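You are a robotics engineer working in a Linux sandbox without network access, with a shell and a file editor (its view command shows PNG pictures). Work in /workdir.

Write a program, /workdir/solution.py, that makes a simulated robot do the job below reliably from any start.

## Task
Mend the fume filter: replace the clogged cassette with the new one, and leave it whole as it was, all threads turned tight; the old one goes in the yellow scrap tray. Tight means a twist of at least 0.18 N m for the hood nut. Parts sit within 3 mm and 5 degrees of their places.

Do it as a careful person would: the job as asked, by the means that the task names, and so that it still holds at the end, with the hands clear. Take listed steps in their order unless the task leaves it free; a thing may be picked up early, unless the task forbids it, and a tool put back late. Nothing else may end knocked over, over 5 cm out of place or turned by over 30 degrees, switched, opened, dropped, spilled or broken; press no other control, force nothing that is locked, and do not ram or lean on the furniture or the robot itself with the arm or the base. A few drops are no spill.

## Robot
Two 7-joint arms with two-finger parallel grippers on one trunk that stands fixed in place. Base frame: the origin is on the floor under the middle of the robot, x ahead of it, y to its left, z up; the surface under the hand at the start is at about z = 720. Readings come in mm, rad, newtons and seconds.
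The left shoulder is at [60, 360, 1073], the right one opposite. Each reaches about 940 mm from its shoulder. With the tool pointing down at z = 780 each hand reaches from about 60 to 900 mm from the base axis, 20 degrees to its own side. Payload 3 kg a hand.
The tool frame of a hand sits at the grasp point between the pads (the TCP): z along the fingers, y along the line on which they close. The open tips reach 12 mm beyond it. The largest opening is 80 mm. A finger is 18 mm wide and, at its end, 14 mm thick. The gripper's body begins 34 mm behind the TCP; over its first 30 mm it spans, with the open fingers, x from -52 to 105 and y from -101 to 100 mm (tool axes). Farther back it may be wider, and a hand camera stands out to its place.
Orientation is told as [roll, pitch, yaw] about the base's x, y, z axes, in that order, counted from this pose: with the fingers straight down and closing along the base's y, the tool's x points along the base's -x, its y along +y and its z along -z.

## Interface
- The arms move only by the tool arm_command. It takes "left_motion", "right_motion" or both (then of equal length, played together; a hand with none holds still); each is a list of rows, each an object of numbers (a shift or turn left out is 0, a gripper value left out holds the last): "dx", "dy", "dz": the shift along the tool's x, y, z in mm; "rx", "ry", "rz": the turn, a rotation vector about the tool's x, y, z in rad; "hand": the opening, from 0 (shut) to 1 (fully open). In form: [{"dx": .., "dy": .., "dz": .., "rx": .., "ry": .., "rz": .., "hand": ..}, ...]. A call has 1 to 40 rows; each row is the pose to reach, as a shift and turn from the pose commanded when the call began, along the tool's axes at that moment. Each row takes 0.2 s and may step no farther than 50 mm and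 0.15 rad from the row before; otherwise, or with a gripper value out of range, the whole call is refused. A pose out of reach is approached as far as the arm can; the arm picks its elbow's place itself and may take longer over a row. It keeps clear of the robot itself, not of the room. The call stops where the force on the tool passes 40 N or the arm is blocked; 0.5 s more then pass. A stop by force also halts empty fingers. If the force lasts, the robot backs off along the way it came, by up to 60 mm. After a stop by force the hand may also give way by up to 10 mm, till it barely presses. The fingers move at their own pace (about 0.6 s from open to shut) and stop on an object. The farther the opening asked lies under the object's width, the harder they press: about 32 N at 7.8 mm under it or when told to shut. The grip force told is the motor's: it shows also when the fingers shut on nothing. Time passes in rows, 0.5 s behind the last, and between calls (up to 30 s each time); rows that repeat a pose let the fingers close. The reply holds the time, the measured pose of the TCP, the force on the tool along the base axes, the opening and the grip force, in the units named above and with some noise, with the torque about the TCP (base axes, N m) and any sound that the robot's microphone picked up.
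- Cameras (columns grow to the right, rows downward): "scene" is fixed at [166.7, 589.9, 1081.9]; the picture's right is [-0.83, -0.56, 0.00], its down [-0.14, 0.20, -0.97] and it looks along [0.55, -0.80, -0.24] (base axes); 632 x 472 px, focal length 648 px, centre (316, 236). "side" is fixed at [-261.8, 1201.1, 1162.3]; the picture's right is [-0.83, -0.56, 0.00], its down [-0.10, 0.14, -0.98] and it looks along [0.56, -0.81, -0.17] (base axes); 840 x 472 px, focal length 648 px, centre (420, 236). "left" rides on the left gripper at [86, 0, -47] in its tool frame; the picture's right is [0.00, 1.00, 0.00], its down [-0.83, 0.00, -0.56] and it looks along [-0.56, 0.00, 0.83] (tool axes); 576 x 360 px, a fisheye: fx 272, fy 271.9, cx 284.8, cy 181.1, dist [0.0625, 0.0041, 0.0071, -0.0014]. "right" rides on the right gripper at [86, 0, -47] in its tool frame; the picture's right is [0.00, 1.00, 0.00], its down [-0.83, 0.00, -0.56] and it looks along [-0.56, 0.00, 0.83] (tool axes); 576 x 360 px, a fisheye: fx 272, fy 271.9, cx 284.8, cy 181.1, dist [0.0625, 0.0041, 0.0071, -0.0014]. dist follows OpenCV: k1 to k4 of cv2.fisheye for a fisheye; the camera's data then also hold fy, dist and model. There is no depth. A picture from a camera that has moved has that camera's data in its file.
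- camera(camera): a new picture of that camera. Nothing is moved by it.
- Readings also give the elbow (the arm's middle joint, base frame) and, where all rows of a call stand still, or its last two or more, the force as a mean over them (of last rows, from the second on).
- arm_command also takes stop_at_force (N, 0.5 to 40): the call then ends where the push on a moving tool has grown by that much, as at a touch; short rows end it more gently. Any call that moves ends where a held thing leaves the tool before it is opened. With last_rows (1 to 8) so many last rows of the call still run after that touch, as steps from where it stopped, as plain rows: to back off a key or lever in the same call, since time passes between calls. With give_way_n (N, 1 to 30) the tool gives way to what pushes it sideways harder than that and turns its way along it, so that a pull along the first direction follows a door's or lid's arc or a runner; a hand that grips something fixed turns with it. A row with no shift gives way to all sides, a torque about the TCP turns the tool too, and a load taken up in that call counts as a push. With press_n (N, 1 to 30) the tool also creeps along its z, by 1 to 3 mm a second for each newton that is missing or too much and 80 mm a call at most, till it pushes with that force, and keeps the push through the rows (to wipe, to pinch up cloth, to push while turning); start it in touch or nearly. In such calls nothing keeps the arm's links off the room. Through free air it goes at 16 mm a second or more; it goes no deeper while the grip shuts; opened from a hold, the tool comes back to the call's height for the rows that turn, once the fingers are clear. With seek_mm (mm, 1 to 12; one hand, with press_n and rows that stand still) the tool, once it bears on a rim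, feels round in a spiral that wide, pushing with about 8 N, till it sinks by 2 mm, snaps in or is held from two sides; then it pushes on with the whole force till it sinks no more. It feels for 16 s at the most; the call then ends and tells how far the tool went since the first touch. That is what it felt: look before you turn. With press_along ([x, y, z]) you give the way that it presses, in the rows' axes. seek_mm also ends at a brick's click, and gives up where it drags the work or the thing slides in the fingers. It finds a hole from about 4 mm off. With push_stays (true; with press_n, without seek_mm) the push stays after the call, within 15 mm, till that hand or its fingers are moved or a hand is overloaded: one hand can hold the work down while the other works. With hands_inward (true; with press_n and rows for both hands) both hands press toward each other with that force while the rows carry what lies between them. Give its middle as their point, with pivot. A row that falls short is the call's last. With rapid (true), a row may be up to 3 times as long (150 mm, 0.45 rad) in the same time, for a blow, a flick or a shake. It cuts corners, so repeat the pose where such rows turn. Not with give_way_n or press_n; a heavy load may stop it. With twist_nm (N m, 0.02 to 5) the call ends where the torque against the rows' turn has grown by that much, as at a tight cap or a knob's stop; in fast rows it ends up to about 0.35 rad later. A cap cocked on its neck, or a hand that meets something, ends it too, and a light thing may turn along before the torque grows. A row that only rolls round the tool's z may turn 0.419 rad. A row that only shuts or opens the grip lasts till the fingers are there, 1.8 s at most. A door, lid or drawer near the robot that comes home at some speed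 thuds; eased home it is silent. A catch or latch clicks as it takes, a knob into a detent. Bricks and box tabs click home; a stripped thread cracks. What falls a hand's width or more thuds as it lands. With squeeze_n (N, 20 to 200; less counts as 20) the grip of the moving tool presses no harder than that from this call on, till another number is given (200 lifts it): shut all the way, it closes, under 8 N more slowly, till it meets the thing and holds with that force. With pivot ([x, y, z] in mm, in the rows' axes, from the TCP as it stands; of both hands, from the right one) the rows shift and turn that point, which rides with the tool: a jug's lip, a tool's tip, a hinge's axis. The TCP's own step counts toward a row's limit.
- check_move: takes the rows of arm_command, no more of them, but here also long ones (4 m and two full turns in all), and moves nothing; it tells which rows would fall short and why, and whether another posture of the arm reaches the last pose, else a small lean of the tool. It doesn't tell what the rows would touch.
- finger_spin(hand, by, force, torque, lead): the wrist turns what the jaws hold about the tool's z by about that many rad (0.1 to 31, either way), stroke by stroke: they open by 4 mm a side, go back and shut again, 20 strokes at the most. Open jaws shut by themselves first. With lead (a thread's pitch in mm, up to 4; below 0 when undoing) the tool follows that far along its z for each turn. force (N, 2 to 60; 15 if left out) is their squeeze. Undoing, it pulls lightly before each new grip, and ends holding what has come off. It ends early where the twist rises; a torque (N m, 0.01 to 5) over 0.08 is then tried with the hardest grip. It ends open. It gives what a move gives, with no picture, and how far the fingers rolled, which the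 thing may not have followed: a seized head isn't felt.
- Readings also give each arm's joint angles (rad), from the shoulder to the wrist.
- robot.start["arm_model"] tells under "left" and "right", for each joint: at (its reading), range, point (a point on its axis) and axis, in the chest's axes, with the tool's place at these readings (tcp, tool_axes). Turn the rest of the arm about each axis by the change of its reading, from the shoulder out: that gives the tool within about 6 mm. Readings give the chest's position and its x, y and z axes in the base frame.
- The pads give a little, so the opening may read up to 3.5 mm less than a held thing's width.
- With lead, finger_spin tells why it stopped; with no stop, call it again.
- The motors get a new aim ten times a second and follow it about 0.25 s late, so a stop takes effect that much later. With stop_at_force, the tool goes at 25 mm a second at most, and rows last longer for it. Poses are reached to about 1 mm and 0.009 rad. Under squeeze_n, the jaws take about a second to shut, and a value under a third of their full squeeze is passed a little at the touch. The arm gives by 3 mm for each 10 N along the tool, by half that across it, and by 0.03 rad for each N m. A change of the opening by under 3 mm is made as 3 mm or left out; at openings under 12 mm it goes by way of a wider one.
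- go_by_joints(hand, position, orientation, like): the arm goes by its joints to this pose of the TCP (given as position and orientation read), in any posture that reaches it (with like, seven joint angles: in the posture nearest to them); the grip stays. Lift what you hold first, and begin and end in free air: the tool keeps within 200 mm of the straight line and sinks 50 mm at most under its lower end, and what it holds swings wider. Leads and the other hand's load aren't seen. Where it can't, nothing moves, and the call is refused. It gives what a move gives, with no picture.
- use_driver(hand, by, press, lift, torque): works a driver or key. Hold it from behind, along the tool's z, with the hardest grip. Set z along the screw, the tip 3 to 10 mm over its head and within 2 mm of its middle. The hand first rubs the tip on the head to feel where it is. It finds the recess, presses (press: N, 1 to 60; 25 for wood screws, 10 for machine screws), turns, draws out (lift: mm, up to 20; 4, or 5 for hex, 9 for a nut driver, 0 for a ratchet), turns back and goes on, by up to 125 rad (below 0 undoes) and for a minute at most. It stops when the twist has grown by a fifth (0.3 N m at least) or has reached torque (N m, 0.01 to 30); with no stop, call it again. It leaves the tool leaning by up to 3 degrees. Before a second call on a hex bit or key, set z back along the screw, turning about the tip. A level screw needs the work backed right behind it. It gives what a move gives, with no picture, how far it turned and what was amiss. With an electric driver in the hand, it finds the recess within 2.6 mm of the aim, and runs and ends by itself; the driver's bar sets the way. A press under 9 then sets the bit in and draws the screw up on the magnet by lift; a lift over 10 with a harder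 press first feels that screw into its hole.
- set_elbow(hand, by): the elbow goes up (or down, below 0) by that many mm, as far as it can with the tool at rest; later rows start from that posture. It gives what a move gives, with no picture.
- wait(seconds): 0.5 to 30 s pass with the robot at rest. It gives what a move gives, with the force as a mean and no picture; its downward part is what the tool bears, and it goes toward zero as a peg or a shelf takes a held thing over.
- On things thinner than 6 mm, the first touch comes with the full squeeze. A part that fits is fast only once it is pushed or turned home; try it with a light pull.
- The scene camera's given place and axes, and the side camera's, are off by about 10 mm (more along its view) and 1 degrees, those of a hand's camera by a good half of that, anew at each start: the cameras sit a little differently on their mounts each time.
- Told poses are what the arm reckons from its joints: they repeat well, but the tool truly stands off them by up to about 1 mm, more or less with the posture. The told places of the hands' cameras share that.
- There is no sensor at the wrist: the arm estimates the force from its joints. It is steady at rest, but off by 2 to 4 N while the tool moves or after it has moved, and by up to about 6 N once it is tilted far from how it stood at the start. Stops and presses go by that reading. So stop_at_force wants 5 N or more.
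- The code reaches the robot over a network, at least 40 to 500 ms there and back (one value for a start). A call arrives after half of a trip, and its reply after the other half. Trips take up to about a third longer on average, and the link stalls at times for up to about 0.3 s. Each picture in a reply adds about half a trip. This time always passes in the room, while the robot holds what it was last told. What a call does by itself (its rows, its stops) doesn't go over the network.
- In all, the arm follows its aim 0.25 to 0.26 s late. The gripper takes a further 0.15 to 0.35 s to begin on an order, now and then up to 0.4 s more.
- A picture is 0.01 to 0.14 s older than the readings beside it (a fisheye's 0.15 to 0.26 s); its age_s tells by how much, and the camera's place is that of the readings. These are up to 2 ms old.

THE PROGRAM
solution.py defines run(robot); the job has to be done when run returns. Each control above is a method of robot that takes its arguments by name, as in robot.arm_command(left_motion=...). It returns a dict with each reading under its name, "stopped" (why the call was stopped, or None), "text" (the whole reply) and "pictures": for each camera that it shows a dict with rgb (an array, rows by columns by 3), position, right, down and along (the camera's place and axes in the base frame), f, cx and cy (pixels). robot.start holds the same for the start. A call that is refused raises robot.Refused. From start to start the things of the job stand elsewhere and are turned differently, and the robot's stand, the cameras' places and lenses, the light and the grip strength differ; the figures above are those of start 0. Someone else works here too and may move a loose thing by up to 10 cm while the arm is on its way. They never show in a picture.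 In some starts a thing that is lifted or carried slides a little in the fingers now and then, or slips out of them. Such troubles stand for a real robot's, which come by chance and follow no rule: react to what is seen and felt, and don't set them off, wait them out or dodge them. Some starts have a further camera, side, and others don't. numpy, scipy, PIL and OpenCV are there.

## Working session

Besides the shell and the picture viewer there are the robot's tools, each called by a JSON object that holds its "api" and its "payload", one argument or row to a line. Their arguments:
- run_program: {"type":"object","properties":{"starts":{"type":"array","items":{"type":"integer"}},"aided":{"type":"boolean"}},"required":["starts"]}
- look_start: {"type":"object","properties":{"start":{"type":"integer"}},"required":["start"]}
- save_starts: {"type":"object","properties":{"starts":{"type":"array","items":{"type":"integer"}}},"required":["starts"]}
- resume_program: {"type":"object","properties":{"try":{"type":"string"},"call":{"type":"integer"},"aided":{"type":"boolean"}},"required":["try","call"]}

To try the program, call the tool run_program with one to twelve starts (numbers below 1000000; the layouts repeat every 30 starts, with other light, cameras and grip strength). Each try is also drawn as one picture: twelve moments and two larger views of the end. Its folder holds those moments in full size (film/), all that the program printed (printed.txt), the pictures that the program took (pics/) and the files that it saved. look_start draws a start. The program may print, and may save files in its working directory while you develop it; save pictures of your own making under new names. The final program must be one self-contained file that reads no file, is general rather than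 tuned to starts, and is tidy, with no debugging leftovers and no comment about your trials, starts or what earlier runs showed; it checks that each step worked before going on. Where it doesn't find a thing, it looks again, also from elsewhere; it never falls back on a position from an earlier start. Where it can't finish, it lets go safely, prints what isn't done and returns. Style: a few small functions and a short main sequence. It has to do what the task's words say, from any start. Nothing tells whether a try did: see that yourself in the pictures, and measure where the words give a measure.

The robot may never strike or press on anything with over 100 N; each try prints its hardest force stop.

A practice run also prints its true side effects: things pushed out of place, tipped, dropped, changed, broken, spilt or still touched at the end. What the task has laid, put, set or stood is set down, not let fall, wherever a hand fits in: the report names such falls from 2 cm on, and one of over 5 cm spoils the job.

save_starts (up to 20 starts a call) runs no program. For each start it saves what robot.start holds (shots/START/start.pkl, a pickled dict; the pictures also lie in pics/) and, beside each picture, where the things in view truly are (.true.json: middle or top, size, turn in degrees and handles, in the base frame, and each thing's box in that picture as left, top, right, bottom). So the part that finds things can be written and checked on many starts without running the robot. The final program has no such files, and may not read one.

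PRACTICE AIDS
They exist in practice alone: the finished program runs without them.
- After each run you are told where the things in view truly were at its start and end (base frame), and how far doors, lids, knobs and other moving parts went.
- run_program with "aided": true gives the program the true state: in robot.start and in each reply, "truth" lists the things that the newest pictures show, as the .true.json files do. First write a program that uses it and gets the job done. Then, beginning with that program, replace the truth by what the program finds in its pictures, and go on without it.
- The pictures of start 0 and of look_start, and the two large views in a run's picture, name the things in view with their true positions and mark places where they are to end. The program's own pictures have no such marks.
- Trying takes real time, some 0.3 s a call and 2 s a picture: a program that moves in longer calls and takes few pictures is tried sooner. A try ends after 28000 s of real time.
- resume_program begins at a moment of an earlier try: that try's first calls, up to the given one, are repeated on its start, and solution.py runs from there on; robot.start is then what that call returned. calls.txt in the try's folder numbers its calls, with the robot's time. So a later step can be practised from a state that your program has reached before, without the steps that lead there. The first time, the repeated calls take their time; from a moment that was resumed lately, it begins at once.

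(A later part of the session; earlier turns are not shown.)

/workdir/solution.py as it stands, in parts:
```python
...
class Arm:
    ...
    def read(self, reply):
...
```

{"api": "run_program", "payload": {
  "starts": [236,237,238,239,240,241,242,243,244,245,246,247]
}}

```text
start 236: the program ran to its end; ended at 1534 s after 413 calls; force stops 0; side effects: none; picture: runs/055_start236/film.png
truly, at the start (base frame, mm): carbon cassette middle [825.0, 170.0, 780.0], turned -90.0 degrees; new cassette middle [710.0, 334.0, 730.0], turned -151.0 degrees; fleece cassette middle [825.0, 170.0, 820.0], turned -90.0 degrees; inlet hood middle [825.0, 170.0, 847.0], turned -90.0 degrees; hood nut middle [825.0, 236.0, 845.0], turned -90.0 degrees; hood nut middle [825.0, 104.0, 845.0], turned -90.0 degrees; clogged cassette middle [825.0, 170.0, 800.0], turned -90.0 degrees; yellow scrap tray top [740.0, -68.0, 724.0], turned -114.0 degrees; whale rib middle [724.0, 558.0, 750.0], turned -90.0 degrees; whale rib middle [725.0, 594.0, 770.0], turned -90.0 degrees; yellow scrap tray middle [740.0, -68.0, 732.0], turned -114.0 degrees
truly, at the end (base frame, mm): carbon cassette middle [825.0, 170.0, 780.0], turned -90.0 degrees; new cassette middle [825.0, 171.0, 800.0], turned -90.0 degrees; fleece cassette middle [825.0, 171.0, 820.0], turned -90.0 degrees; inlet hood middle [825.0, 170.0, 847.0], turned -90.0 degrees; hood nut middle [825.0, 236.0, 845.0], turned -143.0 degrees; hood nut middle [825.0, 104.0, 845.0], turned -131.0 degrees; clogged cassette middle [740.0, -69.0, 734.0], turned -114.0 degrees; yellow scrap tray top [740.0, -68.0, 724.0], turned -114.0 degrees; vacuum former sheet frame middle [755.0, -530.0, 1023.0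], slid to 190.0 (shut 0.0, open 190.0)
truly, parts that move: vacuum former sheet frame slides from 0 (shut) to 190 (open) mm: 190 at the start, 190 to 190 on the way, 190 at the end
Trying again: something is in the way at the fleece cassette.
Trying again: a hood nut still turns.

start 237: the program ran to its end; ended at 1434 s after 367 calls; force stops 0; side effects: none; picture: runs/055_start237/film.png
truly, at the start (base frame, mm): carbon cassette middle [725.0, 20.0, 780.0], turned -90.0 degrees; new cassette middle [565.0, 29.0, 730.0], turned -82.0 degrees; fleece cassette middle [725.0, 20.0, 820.0], turned -90.0 degrees; inlet hood middle [725.0, 20.0, 847.0], turned -90.0 degrees; hood nut middle [725.0, 86.0, 845.0], turned -90.0 degrees; hood nut middle [725.0, -46.0, 845.0], turned -90.0 degrees; clogged cassette middle [725.0, 20.0, 800.0], turned -90.0 degrees; yellow scrap tray top [722.0, -185.0, 724.0], turned -92.0 degrees; yellow scrap tray middle [722.0, -185.0, 732.0], turned -92.0 degrees; leaflet middle [902.0, -138.0, 853.0], turned -91.0 degrees; whale rib middle [624.0, 408.0, 750.0], turned -90.0 degrees; whale rib middle [625.0, 444.0, 770.0], turned -90.0 degrees; leaflet middle [911.0, 300.0, 853.0], turned 90.0 degrees; whale rib middle [625.0, 480.0, 757.0], turned -90.0 degrees; rib comb middle [625.0, 480.0, 729.0], turned -90.0 degrees; whale rib middle [625.0, 516.0, 743.0], turned -90.0 degrees
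truly, at the end (base frame, mm): carbon cassette middle [725.0, 20.0, 780.0], turned -90.0 degrees; new cassette middle [726.0, 20.0, 800.0], turned -90.0 degrees; fleece cassette middle [725.0, 21.0, 820.0], turned -90.0 degrees; inlet hood middle [725.0, 20.0, 847.0], turned -90.0 degrees; hood nut middle [725.0, 86.0, 845.0], turned -111.0 degrees; hood nut middle [725.0, -46.0, 845.0], turned -130.0 degrees; clogged cassette middle [723.0, -184.0, 734.0], turned -92.0 degrees; yellow scrap tray top [722.0, -185.0, 724.0], turned -92.0 degrees; whale rib middle [625.0, 444.0, 770.0], turned -90.0 degrees; whale rib middle [624.0, 408.0, 750.0], turned -90.0 degrees; vacuum former sheet frame middle [655.0, -680.0, 1023.0], slid to 190.0 (shut 0.0, open 190.0); whale rib middle [625.0, 480.0, 757.0], turned -90.0 degrees
truly, parts that move: vacuum former sheet frame slides from 0 (shut) to 190 (open) mm: 190 at the start, 190 to 190 on the way, 190 at the end

start 238: the program ran to its end; ended at 1602 s after 387 calls; force stops 0; side effects: none; picture: runs/055_start238/film.png
truly, at the start (base frame, mm): carbon cassette middle [775.0, 20.0, 780.0], turned -90.0 degrees; new cassette middle [703.0, 246.0, 730.0], turned -130.0 degrees; fleece cassette middle [775.0, 20.0, 820.0], turned -90.0 degrees; inlet hood middle [775.0, 20.0, 847.0], turned -90.0 degrees; hood nut middle [775.0, 86.0, 845.0], turned -90.0 degrees; hood nut middle [775.0, -46.0, 845.0], turned -90.0 degrees; clogged cassette middle [775.0, 20.0, 800.0], turned -90.0 degrees; yellow scrap tray top [706.0, -182.0, 724.0], turned -108.0 degrees; yellow scrap tray middle [706.0, -182.0, 732.0], turned -108.0 degrees; whale rib middle [675.0, 444.0, 770.0], turned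 -90.0 degrees; whale rib middle [674.0, 408.0, 750.0], turned -90.0 degrees
truly, at the end (base frame, mm): carbon cassette middle [775.0, 20.0, 780.0], turned -90.0 degrees; new cassette middle [775.0, 19.0, 800.0], turned -90.0 degrees; fleece cassette middle [775.0, 19.0, 820.0], turned -90.0 degrees; inlet hood middle [775.0, 19.0, 847.0], turned -90.0 degrees; hood nut middle [775.0, 86.0, 845.0], turned -132.0 degrees; hood nut middle [775.0, -46.0, 845.0], turned -131.0 degrees; clogged cassette middle [704.0, -182.0, 734.0], turned -109.0 degrees; yellow scrap tray top [705.0, -182.0, 724.0], turned -108.0 degrees
Trying again: a hood nut still turns.

start 239: the program ran to its end; ended at 1473 s after 360 calls; force stops 0; side effects: none; picture: runs/055_start239/film.png
truly, at the start (base frame, mm): carbon cassette middle [775.0, 170.0, 780.0], turned -90.0 degrees; new cassette middle [734.0, 344.0, 730.0], turned 60.0 degrees; fleece cassette middle [775.0, 170.0, 820.0], turned -90.0 degrees; inlet hood middle [775.0, 170.0, 847.0], turned -90.0 degrees; hood nut middle [775.0, 236.0, 845.0], turned -90.0 degrees; hood nut middle [775.0, 104.0, 845.0], turned -90.0 degrees; clogged cassette middle [775.0, 170.0, 800.0], turned -90.0 degrees; yellow scrap tray top [678.0, -14.0, 724.0], turned -81.0 degrees; vacuum former sheet frame middle [705.0, -530.0, 1023.0], slid to 190.0 (shut 0.0, open 190.0); yellow scrap tray middle [678.0, -14.0, 732.0], turned -81.0 degrees; whale rib middle [674.0, 558.0, 750.0], turned -90.0 degrees; whale rib middle [675.0, 594.0, 770.0], turned -90.0 degrees; leaflet middle [942.0, 4.0, 853.0], turned -90.0 degrees
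truly, at the end (base frame, mm): carbon cassette middle [775.0, 170.0, 780.0], turned -90.0 degrees; new cassette middle [775.0, 170.0, 800.0], turned 90.0 degrees; fleece cassette middle [776.0, 170.0, 820.0], turned -90.0 degrees; inlet hood middle [775.0, 170.0, 847.0], turned -90.0 degrees; hood nut middle [775.0, 236.0, 845.0], turned -162.0 degrees; hood nut middle [775.0, 104.0, 845.0], turned -131.0 degrees; clogged cassette middle [679.0, -15.0, 734.0], turned -82.0 degrees; yellow scrap tray top [679.0, -14.0, 724.0], turned -81.0 degrees; vacuum former sheet frame middle [705.0, -530.0, 1023.0], slid to 190.0 (shut 0.0, open 190.0)
truly, parts that move: vacuum former sheet frame slides from 0 (shut) to 190 (open) mm: 190 at the start, 190 to 190 on the way, 190 at the end

start 240: the program ran to its end; ended at 1625 s after 369 calls; force stops 0; side effects: none; picture: runs/055_start240/film.png
truly, at the start (base frame, mm): carbon cassette middle [725.0, -30.0, 780.0], turned -90.0 degrees; new cassette middle [634.0, 123.0, 730.0], turned -175.0 degrees; fleece cassette middle [725.0, -30.0, 820.0], turned -90.0 degrees; inlet hood middle [725.0, -30.0, 847.0], turned -90.0 degrees; hood nut middle [725.0, 36.0, 845.0], turned -90.0 degrees; hood nut middle [725.0, -96.0, 845.0], turned -90.0 degrees; clogged cassette middle [725.0, -30.0, 800.0], turned -90.0 degrees; yellow scrap tray top [700.0, -266.0, 724.0], turned -88.0 degrees; whale rib middle [625.0, 394.0, 770.0], turned -90.0 degrees; whale rib middle [624.0, 358.0, 750.0], turned -90.0 degrees; whale rib middle [625.0, 430.0, 757.0], turned -90.0 degrees; yellow scrap tray middle [700.0, -266.0, 732.0], turned -88.0 degrees; vacuum former sheet frame middle [655.0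, -730.0, 1023.0], slid to 190.0 (shut 0.0, open 190.0); rib comb middle [625.0, 430.0, 729.0], turned -90.0 degrees; whale rib middle [625.0, 466.0, 743.0], turned -90.0 degrees; whale rib middle [625.0, 502.0, 766.0], turned -90.0 degrees
truly, at the end (base frame, mm): carbon cassette middle [725.0, -30.0, 780.0], turned -90.0 degrees; new cassette middle [724.0, -31.0, 800.0], turned 90.0 degrees; fleece cassette middle [725.0, -29.0, 820.0], turned -90.0 degrees; inlet hood middle [725.0, -29.0, 847.0], turned -90.0 degrees; hood nut middle [725.0, 36.0, 845.0], turned -140.0 degrees; hood nut middle [725.0, -96.0, 845.0], turned -139.0 degrees; clogged cassette middle [699.0, -266.0, 734.0], turned -88.0 degrees; yellow scrap tray top [699.0, -266.0, 724.0], turned -88.0 degrees; whale rib middle [625.0, 394.0, 770.0], turned -90.0 degrees; whale rib middle [624.0, 358.0, 750.0], turned -90.0 degrees; whale rib middle [625.0, 430.0, 757.0], turned -90.0 degrees; whale rib middle [625.0, 502.0, 766.0], turned -90.0 degrees; whale rib middle [625.0, 466.0, 743.0], turned -90.0 degrees
truly, parts that move: vacuum former sheet frame slides from 0 (shut) to 190 (open) mm: 190 at the start, 190 to 190 on the way, 190 at the end

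start 241: the program ran to its end; ended at 1518 s after 392 calls; force stops 0; side effects: none; picture: runs/055_start241/film.png
truly, at the start (base frame, mm): carbon cassette middle [675.0, 20.0, 780.0], turned -90.0 degrees; new cassette middle [573.0, 292.0, 730.0], turned 136.0 degrees; fleece cassette middle [675.0, 20.0, 820.0], turned -90.0 degrees; inlet hood middle [675.0, 20.0, 847.0], turned -90.0 degrees; hood nut middle [675.0, 86.0, 845.0], turned -90.0 degrees; hood nut middle [675.0, -46.0, 845.0], turned -90.0 degrees; clogged cassette middle [675.0, 20.0, 800.0], turned -90.0 degrees; yellow scrap tray top [680.0, -214.0, 724.0], turned -99.0 degrees; whale rib middle [574.0, 408.0, 750.0], turned -90.0 degrees; whale rib middle [575.0, 444.0, 770.0], turned -90.0 degrees; whale rib middle [575.0, 480.0, 757.0], turned -90.0 degrees; leaflet middle [861.0, 300.0, 853.0], turned 90.0 degrees
truly, at the end (base frame, mm): carbon cassette middle [675.0, 20.0, 780.0], turned -90.0 degrees; new cassette middle [675.0, 21.0, 800.0], turned 90.0 degrees; fleece cassette middle [675.0, 19.0, 820.0], turned -90.0 degrees; inlet hood middle [676.0, 20.0, 847.0], turned -90.0 degrees; hood nut middle [675.0, 86.0, 845.0], turned -141.0 degrees; hood nut middle [675.0, -46.0, 845.0], turned -138.0 degrees; clogged cassette middle [680.0, -214.0, 734.0], turned -100.0 degrees; yellow scrap tray top [680.0, -214.0, 724.0], turned -99.0 degrees; whale rib middle [575.0, 444.0, 770.0], turned -90.0 degrees; whale rib middle [574.0, 408.0, 750.0], turned -90.0 degrees; vacuum former sheet frame middle [605.0, -680.0, 1023.0], slid to 190.0 (shut 0.0, open 190.0); whale rib middle [575.0, 480.0, 757.0], turned -90.0 degrees; whale rib middle [575.0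, 552.0, 766.0], turned -90.0 degrees; whale rib middle [575.0, 516.0, 743.0], turned -90.0 degrees; rib comb middle [575.0, 480.0, 729.0], turned -90.0 degrees
truly, parts that move: vacuum former sheet frame slides from 0 (shut) to 190 (open) mm: 190 at the start, 190 to 190 on the way, 190 at the end
Trying again: the fleece cassette has moved.
Trying again: a hood nut still turns.

start 242: the program ran to its end; ended at 1456 s after 369 calls; force stops 0; side effects: none; picture: runs/055_start242/film.png
truly, at the start (base frame, mm): carbon cassette middle [725.0, -30.0, 780.0], turned -90.0 degrees; new cassette middle [621.0, 149.0, 730.0], turned -98.0 degrees; fleece cassette middle [725.0, -30.0, 820.0], turned -90.0 degrees; inlet hood middle [725.0, -30.0, 847.0], turned -90.0 degrees; hood nut middle [725.0, 36.0, 845.0], turned -90.0 degrees; hood nut middle [725.0, -96.0, 845.0], turned -90.0 degrees; clogged cassette middle [725.0, -30.0, 800.0], turned -90.0 degrees; yellow scrap tray top [607.0, -252.0, 724.0], turned -95.0 degrees; whale rib middle [625.0, 394.0, 770.0], turned -90.0 degrees; whale rib middle [624.0, 358.0, 750.0], turned -90.0 degrees; whale rib middle [625.0, 430.0, 757.0], turned -90.0 degrees; rib comb middle [625.0, 430.0, 729.0], turned -90.0 degrees; whale rib middle [625.0, 466.0, 743.0], turned -90.0 degrees; whale rib middle [625.0, 502.0, 766.0], turned -90.0 degrees; yellow scrap tray middle [607.0, -252.0, 732.0], turned -95.0 degrees; leaflet middle [911.0, 250.0, 853.0], turned 90.0 degrees
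truly, at the end (base frame, mm): carbon cassette middle [725.0, -30.0, 780.0], turned -90.0 degrees; new cassette middle [725.0, -30.0, 800.0], turned -90.0 degrees; fleece cassette middle [725.0, -30.0, 820.0], turned -90.0 degrees; inlet hood middle [724.0, -30.0, 847.0], turned -90.0 degrees; hood nut middle [725.0, 36.0, 845.0], turned -122.0 degrees; hood nut middle [725.0, -96.0, 845.0], turned -120.0 degrees; clogged cassette middle [606.0, -252.0, 734.0], turned -96.0 degrees; yellow scrap tray top [607.0, -252.0, 724.0], turned -95.0 degrees; whale rib middle [625.0, 394.0, 770.0], turned -90.0 degrees; whale rib middle [624.0, 358.0, 750.0], turned -90.0 degrees; whale rib middle [625.0, 430.0, 757.0], turned -90.0 degrees; whale rib middle [625.0, 502.0, 766.0], turned -90.0 degrees; whale rib middle [625.0, 466.0, 743.0], turned -90.0 degrees; yellow scrap tray middle [607.0, -252.0, 732.0], turned -95.0 degrees

start 243: the program ran to its end; ended at 1486 s after 406 calls; force stops 0; side effects: none; picture: runs/055_start243/film.png
truly, at the start (base frame, mm): carbon cassette middle [775.0, 120.0, 780.0], turned -90.0 degrees; new cassette middle [715.0, 264.0, 730.0], turned -6.0 degrees; fleece cassette middle [775.0, 120.0, 820.0], turned -90.0 degrees; inlet hood middle [775.0, 120.0, 847.0], turned -90.0 degrees; hood nut middle [775.0, 186.0, 845.0], turned -90.0 degrees; hood nut middle [775.0, 54.0, 845.0], turned -90.0 degrees; clogged cassette middle [775.0, 120.0, 800.0], turned -90.0 degrees; yellow scrap tray top [725.0, -113.0, 724.0], turned -87.0 degrees
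truly, at the end (base frame, mm): carbon cassette middle [775.0, 120.0, 780.0], turned -90.0 degrees; new cassette middle [774.0, 121.0, 800.0], turned -90.0 degrees; fleece cassette middle [775.0, 119.0, 820.0], turned -90.0 degrees; inlet hood middle [775.0, 120.0, 847.0], turned -90.0 degrees; hood nut middle [775.0, 186.0, 845.0], turned -129.0 degrees; hood nut middle [775.0, 54.0, 845.0], turned -126.0 degrees; clogged cassette middle [727.0, -112.0, 734.0], turned 93.0 degrees; yellow scrap tray top [726.0, -113.0, 724.0], turned -87.0 degrees; vacuum former sheet frame middle [705.0, -580.0, 1023.0], slid to 190.0 (shut 0.0, open 190.0)
truly, parts that move: vacuum former sheet frame slides from 0 (shut) to 190 (open) mm: 190 at the start, 190 to 190 on the way, 190 at the end
Trying again: the fleece cassette slipped out of the fingers.
Trying again: the new cassette slipped out of the fingers.
Trying again: the fleece cassette slipped out of the fingers.

start 244: the program ran to its end; ended at 1462 s after 369 calls; force stops 0; side effects: none; picture: runs/055_start244/film.png
truly, at the start (base frame, mm): carbon cassette middle [675.0, 20.0, 780.0], turned -90.0 degrees; new cassette middle [604.0, 214.0, 730.0], turned 143.0 degrees; fleece cassette middle [675.0, 20.0, 820.0], turned -90.0 degrees; inlet hood middle [675.0, 20.0, 847.0], turned -90.0 degrees; hood nut middle [675.0, 86.0, 845.0], turned -90.0 degrees; hood nut middle [675.0, -46.0, 845.0], turned -90.0 degrees; clogged cassette middle [675.0, 20.0, 800.0], turned -90.0 degrees; yellow scrap tray top [600.0, -201.0, 724.0], turned -123.0 degrees; yellow scrap tray middle [600.0, -201.0, 732.0], turned -123.0 degrees; whale rib middle [575.0, 444.0, 770.0], turned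 -90.0 degrees; whale rib middle [574.0, 408.0, 750.0], turned -90.0 degrees; vacuum former sheet frame middle [605.0, -680.0, 1023.0], slid to 190.0 (shut 0.0, open 190.0); whale rib middle [575.0, 480.0, 757.0], turned -90.0 degrees; leaflet middle [859.0, -145.0, 853.0], turned -90.0 degrees; rib comb middle [575.0, 480.0, 729.0], turned -90.0 degrees; leaflet middle [861.0, 300.0, 853.0], turned 90.0 degrees
truly, at the end (base frame, mm): carbon cassette middle [675.0, 20.0, 780.0], turned -90.0 degrees; new cassette middle [675.0, 20.0, 800.0], turned 90.0 degrees; fleece cassette middle [675.0, 20.0, 820.0], turned -90.0 degrees; inlet hood middle [675.0, 21.0, 847.0], turned -90.0 degrees; hood nut middle [675.0, 86.0, 845.0], turned -165.0 degrees; hood nut middle [675.0, -46.0, 845.0], turned -44.0 degrees; clogged cassette middle [604.0, -192.0, 734.0], turned -123.0 degrees; yellow scrap tray top [599.0, -201.0, 724.0], turned -123.0 degrees; whale rib middle [575.0, 444.0, 770.0], turned -90.0 degrees; whale rib middle [574.0, 408.0, 750.0], turned -90.0 degrees; vacuum former sheet frame middle [605.0, -680.0, 1023.0], slid to 190.0 (shut 0.0, open 190.0); whale rib middle [575.0, 480.0, 757.0], turned -90.0 degrees; whale rib middle [575.0, 552.0, 766.0], turned -90.0 degrees; whale rib middle [575.0, 516.0, 743.0], turned -90.0 degrees; rib comb middle [575.0, 480.0, 729.0], turned -90.0 degrees
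truly, parts that move: vacuum former sheet frame slides from 0 (shut) to 190 (open) mm: 190 at the start, 190 to 190 on the way, 190 at the end

start 245: the program ran to its end; ended at 1586 s after 372 calls; force stops 0; side effects: none; picture: runs/055_start245/film.png
truly, at the start (base frame, mm): carbon cassette middle [725.0, 120.0, 780.0], turned -90.0 degrees; new cassette middle [637.0, 270.0, 730.0], turned -131.0 degrees; fleece cassette middle [725.0, 120.0, 820.0], turned -90.0 degrees; inlet hood middle [725.0, 120.0, 847.0], turned -90.0 degrees; hood nut middle [725.0, 186.0, 845.0], turned -90.0 degrees; hood nut middle [725.0, 54.0, 845.0], turned -90.0 degrees; clogged cassette middle [725.0, 120.0, 800.0], turned -90.0 degrees; yellow scrap tray top [632.0, -70.0, 724.0], turned -75.0 degrees; yellow scrap tray middle [632.0, -70.0, 732.0], turned -75.0 degrees; leaflet middle [905.0, -42.0, 853.0], turned -92.0 degrees; vacuum former sheet frame middle [655.0, -580.0, 1023.0], slid to 190.0 (shut 0.0, open 190.0)
truly, at the end (base frame, mm): carbon cassette middle [725.0, 120.0, 780.0], turned -90.0 degrees; new cassette middle [725.0, 120.0, 800.0], turned -90.0 degrees; fleece cassette middle [725.0, 120.0, 820.0], turned -90.0 degrees; inlet hood middle [725.0, 120.0, 847.0], turned -90.0 degrees; hood nut middle [725.0, 186.0, 845.0], turned -139.0 degrees; hood nut middle [725.0, 54.0, 845.0], turned -81.0 degrees; clogged cassette middle [634.0, -70.0, 734.0], turned -75.0 degrees; yellow scrap tray top [633.0, -70.0, 724.0], turned -75.0 degrees; vacuum former sheet frame middle [655.0, -580.0, 1023.0], slid to 190.0 (shut 0.0, open 190.0)
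truly, parts that move: vacuum former sheet frame slides from 0 (shut) to 190 (open) mm: 190 at the start, 190 to 190 on the way, 190 at the end
Trying again: a hood nut still turns.

start 246: the program ran to its end; ended at 1427 s after 365 calls; force stops 0; side effects: none; picture: runs/055_start246/film.png
truly, at the start (base frame, mm): carbon cassette middle [725.0, 120.0, 780.0], turned -90.0 degrees; new cassette middle [636.0, 427.0, 730.0], turned 8.0 degrees; fleece cassette middle [725.0, 120.0, 820.0], turned -90.0 degrees; inlet hood middle [725.0, 120.0, 847.0], turned -90.0 degrees; hood nut middle [725.0, 186.0, 845.0], turned -90.0 degrees; hood nut middle [725.0, 54.0, 845.0], turned -90.0 degrees; clogged cassette middle [725.0, 120.0, 800.0], turned -90.0 degrees; yellow scrap tray top [675.0, -84.0, 724.0], turned -114.0 degrees; vacuum former sheet frame middle [655.0, -580.0, 1023.0], slid to 190.0 (shut 0.0, open 190.0); whale rib middle [624.0, 508.0, 750.0], turned -90.0 degrees; whale rib middle [625.0, 544.0, 770.0], turned -90.0 degrees; whale rib middle [625.0, 580.0, 757.0], turned -90.0 degrees; yellow scrap tray middle [675.0, -84.0, 732.0], turned -114.0 degrees; rib comb middle [625.0, 580.0, 729.0], turned -90.0 degrees; leaflet middle [911.0, 400.0, 853.0], turned 90.0 degrees; whale rib middle [625.0, 616.0, 743.0], turned -90.0 degrees
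truly, at the end (base frame, mm): carbon cassette middle [725.0, 119.0, 780.0], turned -91.0 degrees; new cassette middle [725.0, 120.0, 800.0], turned -89.0 degrees; fleece cassette middle [725.0, 119.0, 820.0], turned -90.0 degrees; inlet hood middle [724.0, 121.0, 847.0], turned -90.0 degrees; hood nut middle [725.0, 186.0, 845.0], turned -145.0 degrees; hood nut middle [725.0, 54.0, 845.0], turned -128.0 degrees; clogged cassette middle [675.0, -83.0, 734.0], turned -115.0 degrees; yellow scrap tray top [675.0, -84.0, 724.0], turned -114.0 degrees; vacuum former sheet frame middle [655.0, -580.0, 1023.0], slid to 190.0 (shut 0.0, open 190.0)
truly, parts that move: vacuum former sheet frame slides from 0 (shut) to 190 (open) mm: 190 at the start, 190 to 190 on the way, 190 at the end

start 247: the program ran to its end; ended at 1428 s after 366 calls; force stops 0; side effects: none; picture: runs/055_start247/film.png
truly, at the start (base frame, mm): carbon cassette middle [675.0, 70.0, 780.0], turned -90.0 degrees; new cassette middle [593.0, 247.0, 730.0], turned -23.0 degrees; fleece cassette middle [675.0, 70.0, 820.0], turned -90.0 degrees; inlet hood middle [675.0, 70.0, 847.0], turned -90.0 degrees; hood nut middle [675.0, 136.0, 845.0], turned -90.0 degrees; hood nut middle [675.0, 4.0, 845.0], turned -90.0 degrees; clogged cassette middle [675.0, 70.0, 800.0], turned -90.0 degrees; yellow scrap tray top [565.0, -117.0, 724.0], turned -114.0 degrees; yellow scrap tray middle [565.0, -117.0, 732.0], turned -114.0 degrees; whale rib middle [574.0, 458.0, 750.0], turned -90.0 degrees; whale rib middle [575.0, 494.0, 770.0], turned -90.0 degrees; leaflet middle [847.0, -89.0, 853.0], turned -88.0 degrees; vacuum former sheet frame middle [605.0, -630.0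, 1023.0], slid to 190.0 (shut 0.0, open 190.0); whale rib middle [575.0, 530.0, 757.0], turned -90.0 degrees
truly, at the end (base frame, mm): carbon cassette middle [675.0, 70.0, 780.0], turned -90.0 degrees; new cassette middle [676.0, 70.0, 800.0], turned -90.0 degrees; fleece cassette middle [676.0, 70.0, 820.0], turned -90.0 degrees; inlet hood middle [675.0, 70.0, 847.0], turned -90.0 degrees; hood nut middle [675.0, 136.0, 845.0], turned -131.0 degrees; hood nut middle [675.0, 4.0, 845.0], turned -160.0 degrees; clogged cassette middle [565.0, -117.0, 734.0], turned -114.0 degrees; yellow scrap tray top [565.0, -117.0, 724.0], turned -114.0 degrees; vacuum former sheet frame middle [605.0, -630.0, 1023.0], slid to 190.0 (shut 0.0, open 190.0); whale rib middle [575.0, 494.0, 770.0], turned -90.0 degrees; whale rib middle [574.0, 458.0, 750.0], turned -90.0 degrees; whale rib middle [575.0, 530.0, 757.0], turned -90.0 degrees
truly, parts that move: vacuum former sheet frame slides from 0 (shut) to 190 (open) mm: 190 at the start, 190 to 190 on the way, 190 at the end
```

```bash
cd /workdir; cat dev/exp_meas.py; tail -3 runs/055_start244/calls.txt; grep -E "mount|spin|=====.*(tighten|run_down)|CRACK" runs/055_start244/log.txt | cut -c1-190 | tail -32; grep -l CRACK runs/055*/log.txt
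```

```text
def run(robot):
    s = robot.start
    arms = [Arm(robot, x) for x in ("left", "right")]
    r = robot.camera(camera="scene")
    def nuts(r): return sorted([t for t in r.get("truth", []) if t.get("name") == "hood nut"], key=lambda t: -t["centre"][1])
    N = nuts(r) or nuts(s); print([(t["centre"], t["yaw"]) for t in N])
    for t in N:
        arm = arms[0] if t["centre"][1] > 0 else arms[1]
        for o in arms:
            if o is not arm: o.travel(o.rest)
        hand = pose(*t["centre"][:2], 855, 0.0)
        def sweep(tag, sign, n):
            base = arm.pose.copy(); out = []
            for i in range(n + 1):
                arm.move(base @ pose(yaw=sign * 0.035 * i))
                r = arm.read(robot.wait(seconds=0.5))
                y = [x["yaw"] for x in nuts(r) if abs(x["centre"][1] - t["centre"][1]) < 5]
                out.append("%.0f:%.2f/%s" % (np.degrees(heading(arm.pose)), r[arm.side + "_moment"][2], y and int(y[0])))
            print(tag, " ".join(out), flush=True)
        arm.travel(raised(hand, 40)); arm.grip(49); arm.view()
        sweep("air  ", -1, 5); arm.move(raised(hand, 40))
        arm.lower(hand, 5); arm.grip(0)
        sweep("tight", -1, 9)
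        arm.release(); arm.move(hand); arm.grip(0)
        sweep("undo ", 1, 14)
        arm.release(); arm.rise()
367 1460.1 s arm_command
368 1461.5 s arm_command
369 1462.3 s arm_command
  39.4 #21 mount 12 12 [-0.82 -4.75 -2.02 0.17 0.46 0.09] filter [673.8 19.9 720.0][0.0 0.0 90.2]
  74.9 #42 mount 12 12 [3.91 0.04 -10.29 -0.04 0.55 0.12] filter [674.8 20.5 720.0][0.0 0.0 90.1]
 165.4 #54   spin -31 rolled -15.359 6  [675.1 86.9 858.6][0.2 -0.2 100.6] [] 
 242.9 #57   spin -31 rolled -15.708 6  [675.3 86.6 862.3][0.2 0.6 101.5] [] 
 290.2 #60   spin -31 rolled -9.425 4 it has come off its thread and is still  [675.5 87.0 869.6][-0.4 0.4 101.5] [] 
 395.7 #83   spin -31 rolled -15.533 6  [675.4 -44.9 858.4][-0.6 0.3 80.3] [] 
 472.9 #86   spin -31 rolled -15.708 6  [675.5 -45.5 860.8][-0.1 -0.4 80.9] [] 
 520.9 #89   spin -31 rolled -9.425 4 it has come off its thread and is still  [675.5 -44.8 866.6][0.2 -0.2 81.3] [] 
 887.8 #283 ===== run_down hood nut
 958.0 #288   spin 31 rolled 16.232 6  [675.4 86.5 855.6][0.5 0.2 119.7] [] 
1030.7 #291   spin 31 rolled 16.232 6  [675.1 86.3 854.1][-0.7 0.4 119.5] [] 
1065.9 #294   spin 31 rolled 2.548 5 the twist at the wrist rose to the torqu [674.9 86.6 856.5][-0.2 0.2 -139.3] [] 
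1069.8 #295 ===== run_down hood nut
1144.7 #302   spin 31 rolled 15.882 6  [674.3 -45.3 855.3][0.7 -0.1 -99.7] [] 
1216.2 #305   spin 31 rolled 10.664 8  [673.9 -46.2 854.6][1.1 -0.1 21.8] [] 
1264.8 #307   spin 31 rolled 8.447 5 the twist at the wrist rose to the torqu [674.6 -45.9 855.3][-0.2 -0.8 -15.3] [] 
1268.6 #308 ===== tighten hood nut
1298.2 #315   spin 31 rolled 0.82 2 the twist at the wrist rose to the torqu [674.7 87.0 857.0][0.1 0.3 -25.6] [] 
1315.3 #320   spin 1.2 rolled 0.035 2 the twist at the wrist rose to the torqu [675.9 86.0 856.9][-0.0 0.1 -54.6] [] 
1318.0 #323 ===== tighten hood nut
1342.3 #329   spin 31 rolled 0.035 2 the twist at the wrist rose to the torqu [674.4 -46.2 857.1][-0.1 0.1 75.7] [] 
1360.5 #334   spin 1.2 rolled 0.017 2 the twist at the wrist rose to the torqu [674.3 -46.2 857.0][0.0 -0.3 61.5] [] 
1363.3 #337 ===== tighten hood nut
1388.4 #343   spin 31 rolled 0.262 2 the twist at the wrist rose to the torqu [675.3 86.8 857.1][0.0 0.2 -75.5] [] 
1406.3 #348   spin 1.2 rolled 0.017 2 the twist at the wrist rose to the torqu [675.2 87.4 857.1][0.0 0.1 -86.6] [] 
1409.1 #351 ===== tighten hood nut
1433.6 #357   spin 31 rolled 0.017 2 the twist at the wrist rose to the torqu [674.0 -46.3 857.2][-0.1 0.1 57.9] [] 
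1452.2 #362   spin 1.2 rolled 0.297 2 the twist at the wrist rose to the torqu [674.3 -45.9 857.1][0.0 -0.1 15.6] [] 
```

View /workdir/runs/055_start244/film.png

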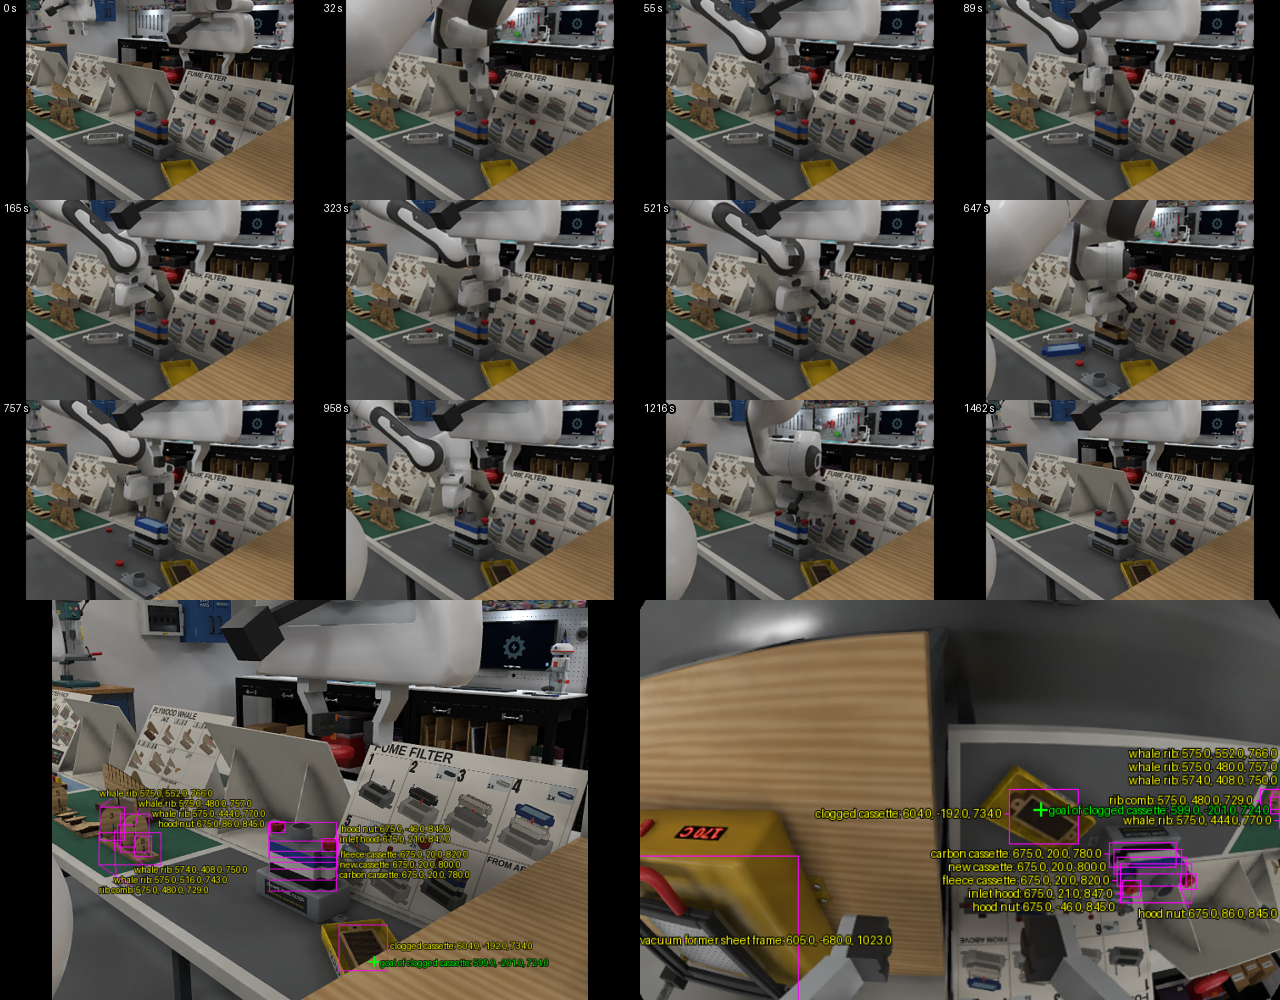

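```bash
cd /workdir; cat src/all.py dev/exp_meas.py > solution.py
```

```text
(no output)
```

{"api": "resume_program", "payload": {
  "try": "055_start244",
  "call": 369,
  "aided": true
}}

```text
start 244: the program ran to its end; ended at 1627 s after 153 calls; force stops 0; side effects: none; picture: runs/056_start244/film.png
truly, at the start (base frame, mm): carbon cassette middle [675.0, 20.0, 780.0], turned -90.0 degrees; new cassette middle [604.0, 214.0, 730.0], turned 143.0 degrees; fleece cassette middle [675.0, 20.0, 820.0], turned -90.0 degrees; inlet hood middle [675.0, 20.0, 847.0], turned -90.0 degrees; hood nut middle [675.0, 86.0, 845.0], turned -90.0 degrees; hood nut middle [675.0, -46.0, 845.0], turned -90.0 degrees; clogged cassette middle [675.0, 20.0, 800.0], turned -90.0 degrees; yellow scrap tray top [600.0, -201.0, 724.0], turned -123.0 degrees; yellow scrap tray middle [600.0, -201.0, 732.0], turned -123.0 degrees; whale rib middle [575.0, 444.0, 770.0], turned -90.0 degrees; whale rib middle [574.0, 408.0, 750.0], turned -90.0 degrees; vacuum former sheet frame middle [605.0, -680.0, 1023.0], slid to 190.0 (shut 0.0, open 190.0); whale rib middle [575.0, 480.0, 757.0], turned -90.0 degrees; leaflet middle [859.0, -145.0, 853.0], turned -90.0 degrees; rib comb middle [575.0, 480.0, 729.0], turned -90.0 degrees; leaflet middle [861.0, 300.0, 853.0], turned 90.0 degrees
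truly, at the end (base frame, mm): carbon cassette middle [675.0, 20.0, 780.0], turned -90.0 degrees; new cassette middle [675.0, 20.0, 800.0], turned 90.0 degrees; fleece cassette middle [675.0, 20.0, 820.0], turned -90.0 degrees; inlet hood middle [675.0, 21.0, 847.0], turned -90.0 degrees; hood nut middle [675.0, 86.0, 845.0], turned -156.0 degrees; hood nut middle [675.0, -46.0, 845.0], turned -36.0 degrees; clogged cassette middle [604.0, -192.0, 734.0], turned -123.0 degrees; yellow scrap tray top [599.0, -201.0, 724.0], turned -123.0 degrees; leaflet middle [859.0, -145.0, 853.0], turned -90.0 degrees; yellow scrap tray middle [599.0, -201.0, 732.0], turned -123.0 degrees; digit tube middle [999.0, -70.0, 759.0], turned 100.0 degrees; digit tube middle [999.0, -20.0, 759.0], turned 105.0 degrees; tube holder middle [1025.0, -45.0, 727.0], turned 90.0 degrees; whale rib middle [575.0, 444.0, 770.0], turned -90.0 degrees; whale rib middle [574.0, 408.0, 750.0], turned -90.0 degrees; digit tube middle [1051.0, -120.0, 759.0], turned 90.0 degrees
truly, parts that move: vacuum former sheet frame slides from 0 (shut) to 190 (open) mm: 190 at the start, 190 to 190 on the way, 190 at the end
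[([675.0, 86.0, 845.0], -165.0), ([675.0, -46.0, 845.0], -44.0)]
air   0:0.08/-165 -2:0.00/-165 -4:0.04/-165 -6:-0.05/-165 -8:0.02/-165 -10:0.17/-165
tight -0:0.05/-165 -2:0.28/-165 -4:0.16/-165 -6:0.20/-165 -8:0.03/-165 -10:0.17/-165 -12:-0.20/-165 -14:-0.03/-165 -16:0.29/-165 -18:0.17/-166
undo  -0:-0.23/-166 1:-0.17/-166 4:-0.11/-165 6:-0.11/-165 8:-0.11/-165 10:0.08/-165 12:0.24/-165 14:0.12/-165 16:-0.18/-164 18:-0.18/-164 20:-0.19/-163 22:-0.19/-161 24:-0.10/-159 26:-0.19/-158 28:-0.18/-156
air   -0:-0.10/-44 -2:-0.10/-44 -4:-0.01/-44 -6:0.05/-44 -8:0.14/-44 -10:0.20/-44
tight -0:0.28/-44 -2:0.16/-44 -4:0.05/-44 -6:-0.04/-44 -9:-0.07/-44 -10:-0.13/-44 -12:0.17/-44 -14:0.19/-44 -16:0.15/-44 -18:0.36/-45
undo  -0:0.13/-45 2:-0.19/-45 4:0.15/-44 6:-0.27/-44 8:0.04/-44 10:0.10/-44 12:-0.01/-44 14:-0.01/-44 16:0.13/-43 17:-0.16/-43 20:0.03/-42 22:-0.15/-41 24:0.03/-39 25:-0.30/-38 28:-0.32/-36
```

```bash
cd /workdir; grep -B8 -A10 "something is in the way" runs/055_start236/log.txt | cut -c1-200; echo; grep -c "go short" runs/055*/log.txt | tr '\n' ' '; grep -h -E "STOP|REFUSED" runs/055*/log.txt | cut -c1-150
```

```text
 781.6 #217    refine 0.71 [0.8 -0.5 0.6 0.4 -0.3 0.0]
 781.6 #217   seated no truth []
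 781.6 #217 ===== refit fleece cassette
 781.6 #217 carry left grip [4.0 -0.0 -1.0][0.0 0.0 180.0] goal [825.7 170.2 830.0][0.0 0.0 90.1] ease 10.0 put_on_rods
 794.0 #223   locate fleece cassette [720.9 451.2 740.0][0.0 0.0 -179.9] no truth
 799.6 #226   lower True off [1.1 0.3 12.9] F[-2.2 1.9 -1.7] M[-0.22 -0.11 -0.11] w 79.9 
 800.7 #227   lower True off [0.4 0.2 13.1] F[-2.4 1.1 0.5] M[-0.22 -0.20 -0.28] w 79.9 
 801.7 #228   lower True off [0.6 0.2 13.1] F[-0.8 0.1 -1.0] M[-0.05 -0.14 -0.28] w 79.9 
 801.7 #228 !! Mishap something is in the way at the fleece cassette in straddle
 801.7 #228 --- recover fleece cassette
 805.6 #232   locate fleece cassette [702.1 394.2 740.0][0.0 0.0 -177.1] no truth
 805.6 #232 carry left grip [4.0 -0.0 -1.0][0.0 0.0 180.0] goal [825.7 170.2 830.0][0.0 0.0 90.1] ease 10.0 put_on_rods
 814.6 #237   locate fleece cassette [701.7 393.6 740.0][0.0 0.0 -177.0] no truth
 820.1 #240   lower False off [-0.3 0.3 0.0] F[-1.1 -2.0 -0.1] M[0.17 -0.07 0.02] w 79.9 
 826.2 #242   taken F[-1.0 -0.5 -2.4] M[-0.08 -0.06 -0.06] w 55.3 no truth
 832.0 #246    refine 0.59 [-1.0 0.2 0.2 0.0 -0.0 -0.0]
 833.5 #247   hold_over slide 1.1 hold [4.0 -0.0 1.0][0.0 0.0 -180.0] no truth
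 838.8 #248   lower True off [0.2 -0.5 3.1] F[-1.1 -1.3 -0.3] M[0.06 -0.01 0.01] w 55.3 no truth
 842.7 #252    refine 0.59 [1.0 -0.4 0.5 0.2 -0.3 -0.1]

runs/055_start236/log.txt:1 runs/055_start237/log.txt:3 runs/055_start238/log.txt:7 runs/055_start239/log.txt:0 runs/055_start240/log.txt:2 runs/055_start241/log.txt:1 runs/055_start242/log.txt:2 runs/055_start243/log.txt:3 runs/055_start244/log.txt:7 runs/055_start245/log.txt:0 runs/055_start246/log.txt:1 runs/055_start247/log.txt:2  737.6 #197 STOP stopped in row 11 (left hand): the held thing left the tool; the commanded pose is now the measured one
 807.0 #233 STOP stopped in row 7 (left hand): the held thing left the tool; the commanded pose is now the measured one
```

```bash
cd /workdir; cat build.sh; ./build.sh; wc -l solution.py; awk 'length>115' solution.py; grep -n -E "open\(|truth|_log|print\(|import " solution.py; python3 -m pyflakes solution.py 2>&1 | head; python3 - <<'E'
import re,ast
s=open('/workdir/solution.py').read(); t=ast.parse(s)
names=[n.name for n in ast.walk(t) if isinstance(n,(ast.FunctionDef,ast.ClassDef))]+re.findall(r'^([A-Z_]+) =',s,re.M)
print('unused:',[n for n in names if len(re.findall(r'\b'+n+r'\b',s))<2])
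print('longest:',sorted(((n.end_lineno-n.lineno+1,n.name) for n in ast.walk(t) if isinstance(n,ast.FunctionDef)),reverse=True)[:6])
E
sed -n '/^def is_upside_down/,/^def recover/p' solution.py; sed -n '/^def fetch_out/,/^def bring/p' solution.py
```

```text
#!/bin/bash
cat src/a_shapes.py src/b_vision.py src/c_arm.py src/d_job.py > src/all.py
if [ "$1" = dev ]; then cat src/all.py dev/hooks.py > solution.py; else cp src/all.py solution.py; fi
python3 -c "import ast;ast.parse(open('solution.py').read())"
998 solution.py
7:from dataclasses import dataclass
8:from functools import partial
10:import cv2
11:import numpy as np
12:from scipy.optimize import least_squares
13:from scipy.spatial.transform import Rotation
143:    def footprint(self, places):
613:        rims = thing.kind.footprint(places)
618:        rims = thing.kind.footprint(np.linalg.inv(self.filter) @ places)[..., :2]
633:        spots, rims, merit = spots[free], kind.footprint(spots[free]), merit[free]
969:            print(f"Trying again: {mishap}.")
982:            print(f"The {arm.side} hand is not clear: {why}.")
997:        print(f"Stopped: {why}. Not done: {', '.join(undone)}.")
python3.13: No module named pyflakes
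unused: []
longest: [(23, 'free_spot'), (18, 'turn_over'), (17, 'search'), (16, 'hold_over'), (14, 'run'), (14, 'persist')]
def is_upside_down(arm):
    """Tells whether the nut in the fingers shows its brass boss instead of its red top."""
    red, green, blue = arm.view().sample(level_grid(arm.load.pose[:3, 3], 5, 1)).mean(axis=(0, 1))
    return green - blue > 0.15 * red


def turn_over(bench, giver):
    """Pass the nut to the other hand, which takes it from the far side with its fingers crosswise."""
    nut, taker = giver.load, next(arm for arm in bench.arms if arm is not giver)
    short = NUT.thick / 2 + NUT.grip_z
    ways = {giver: giver.way_to_meet(-0.5, short), taker: taker.way_to_meet(np.pi / 2 - 0.5, short)}
    taker.grip(NUT.width + 24)
    for arm, (upright, facing, meeting) in ways.items():
        arm.travel(upright)
        arm.go(facing)
        arm.lower(meeting)
    taker.grip(0)
    keeper, other = (taker, giver) if abs(taker.width - NUT.width) < 3.5 else (giver, taker)
    other.release()
    keeper.load, keeper.hold, bench.working = nut, pose(z=-NUT.grip_z), keeper
    for arm in (other, keeper):
        for hand in ways[arm][1::-1]:
            arm.go(hand, 15)
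    bench.use(keeper)


def start_thread(bench, arm, goal):
    if is_upside_down(arm):
        turn_over(bench, arm)
        raise Mishap("a hood nut lay upside down")
    meet_rods(arm, goal, force=5, radius=4, play=4)
    arm.move(arm.pose @ pose(yaw=-2), press_n=5)
    if not is_fast(arm):
        raise Mishap("a hood nut has not caught its thread")
    arm.release()
    arm.rise()


def recover(bench, thing):
def fetch_out(bench, thing):
    """Move a thing that an upright hand has no room to grip: a nut with the hand aslant, or else by a drag."""
    upright = bench.way_out(thing)
    if thing.kind is NUT:
        aslant = bench.best_way(thing, lambda arm: bench.free_spot(thing, [arm]), Kind.slants)
        if aslant.ease >= (min(upright.ease, 1) if upright else -3):
            return carry(bench, thing, aslant, set_down)
    if upright:
        drag(bench, thing, upright)


def bring(bench, thing, target, put):
```

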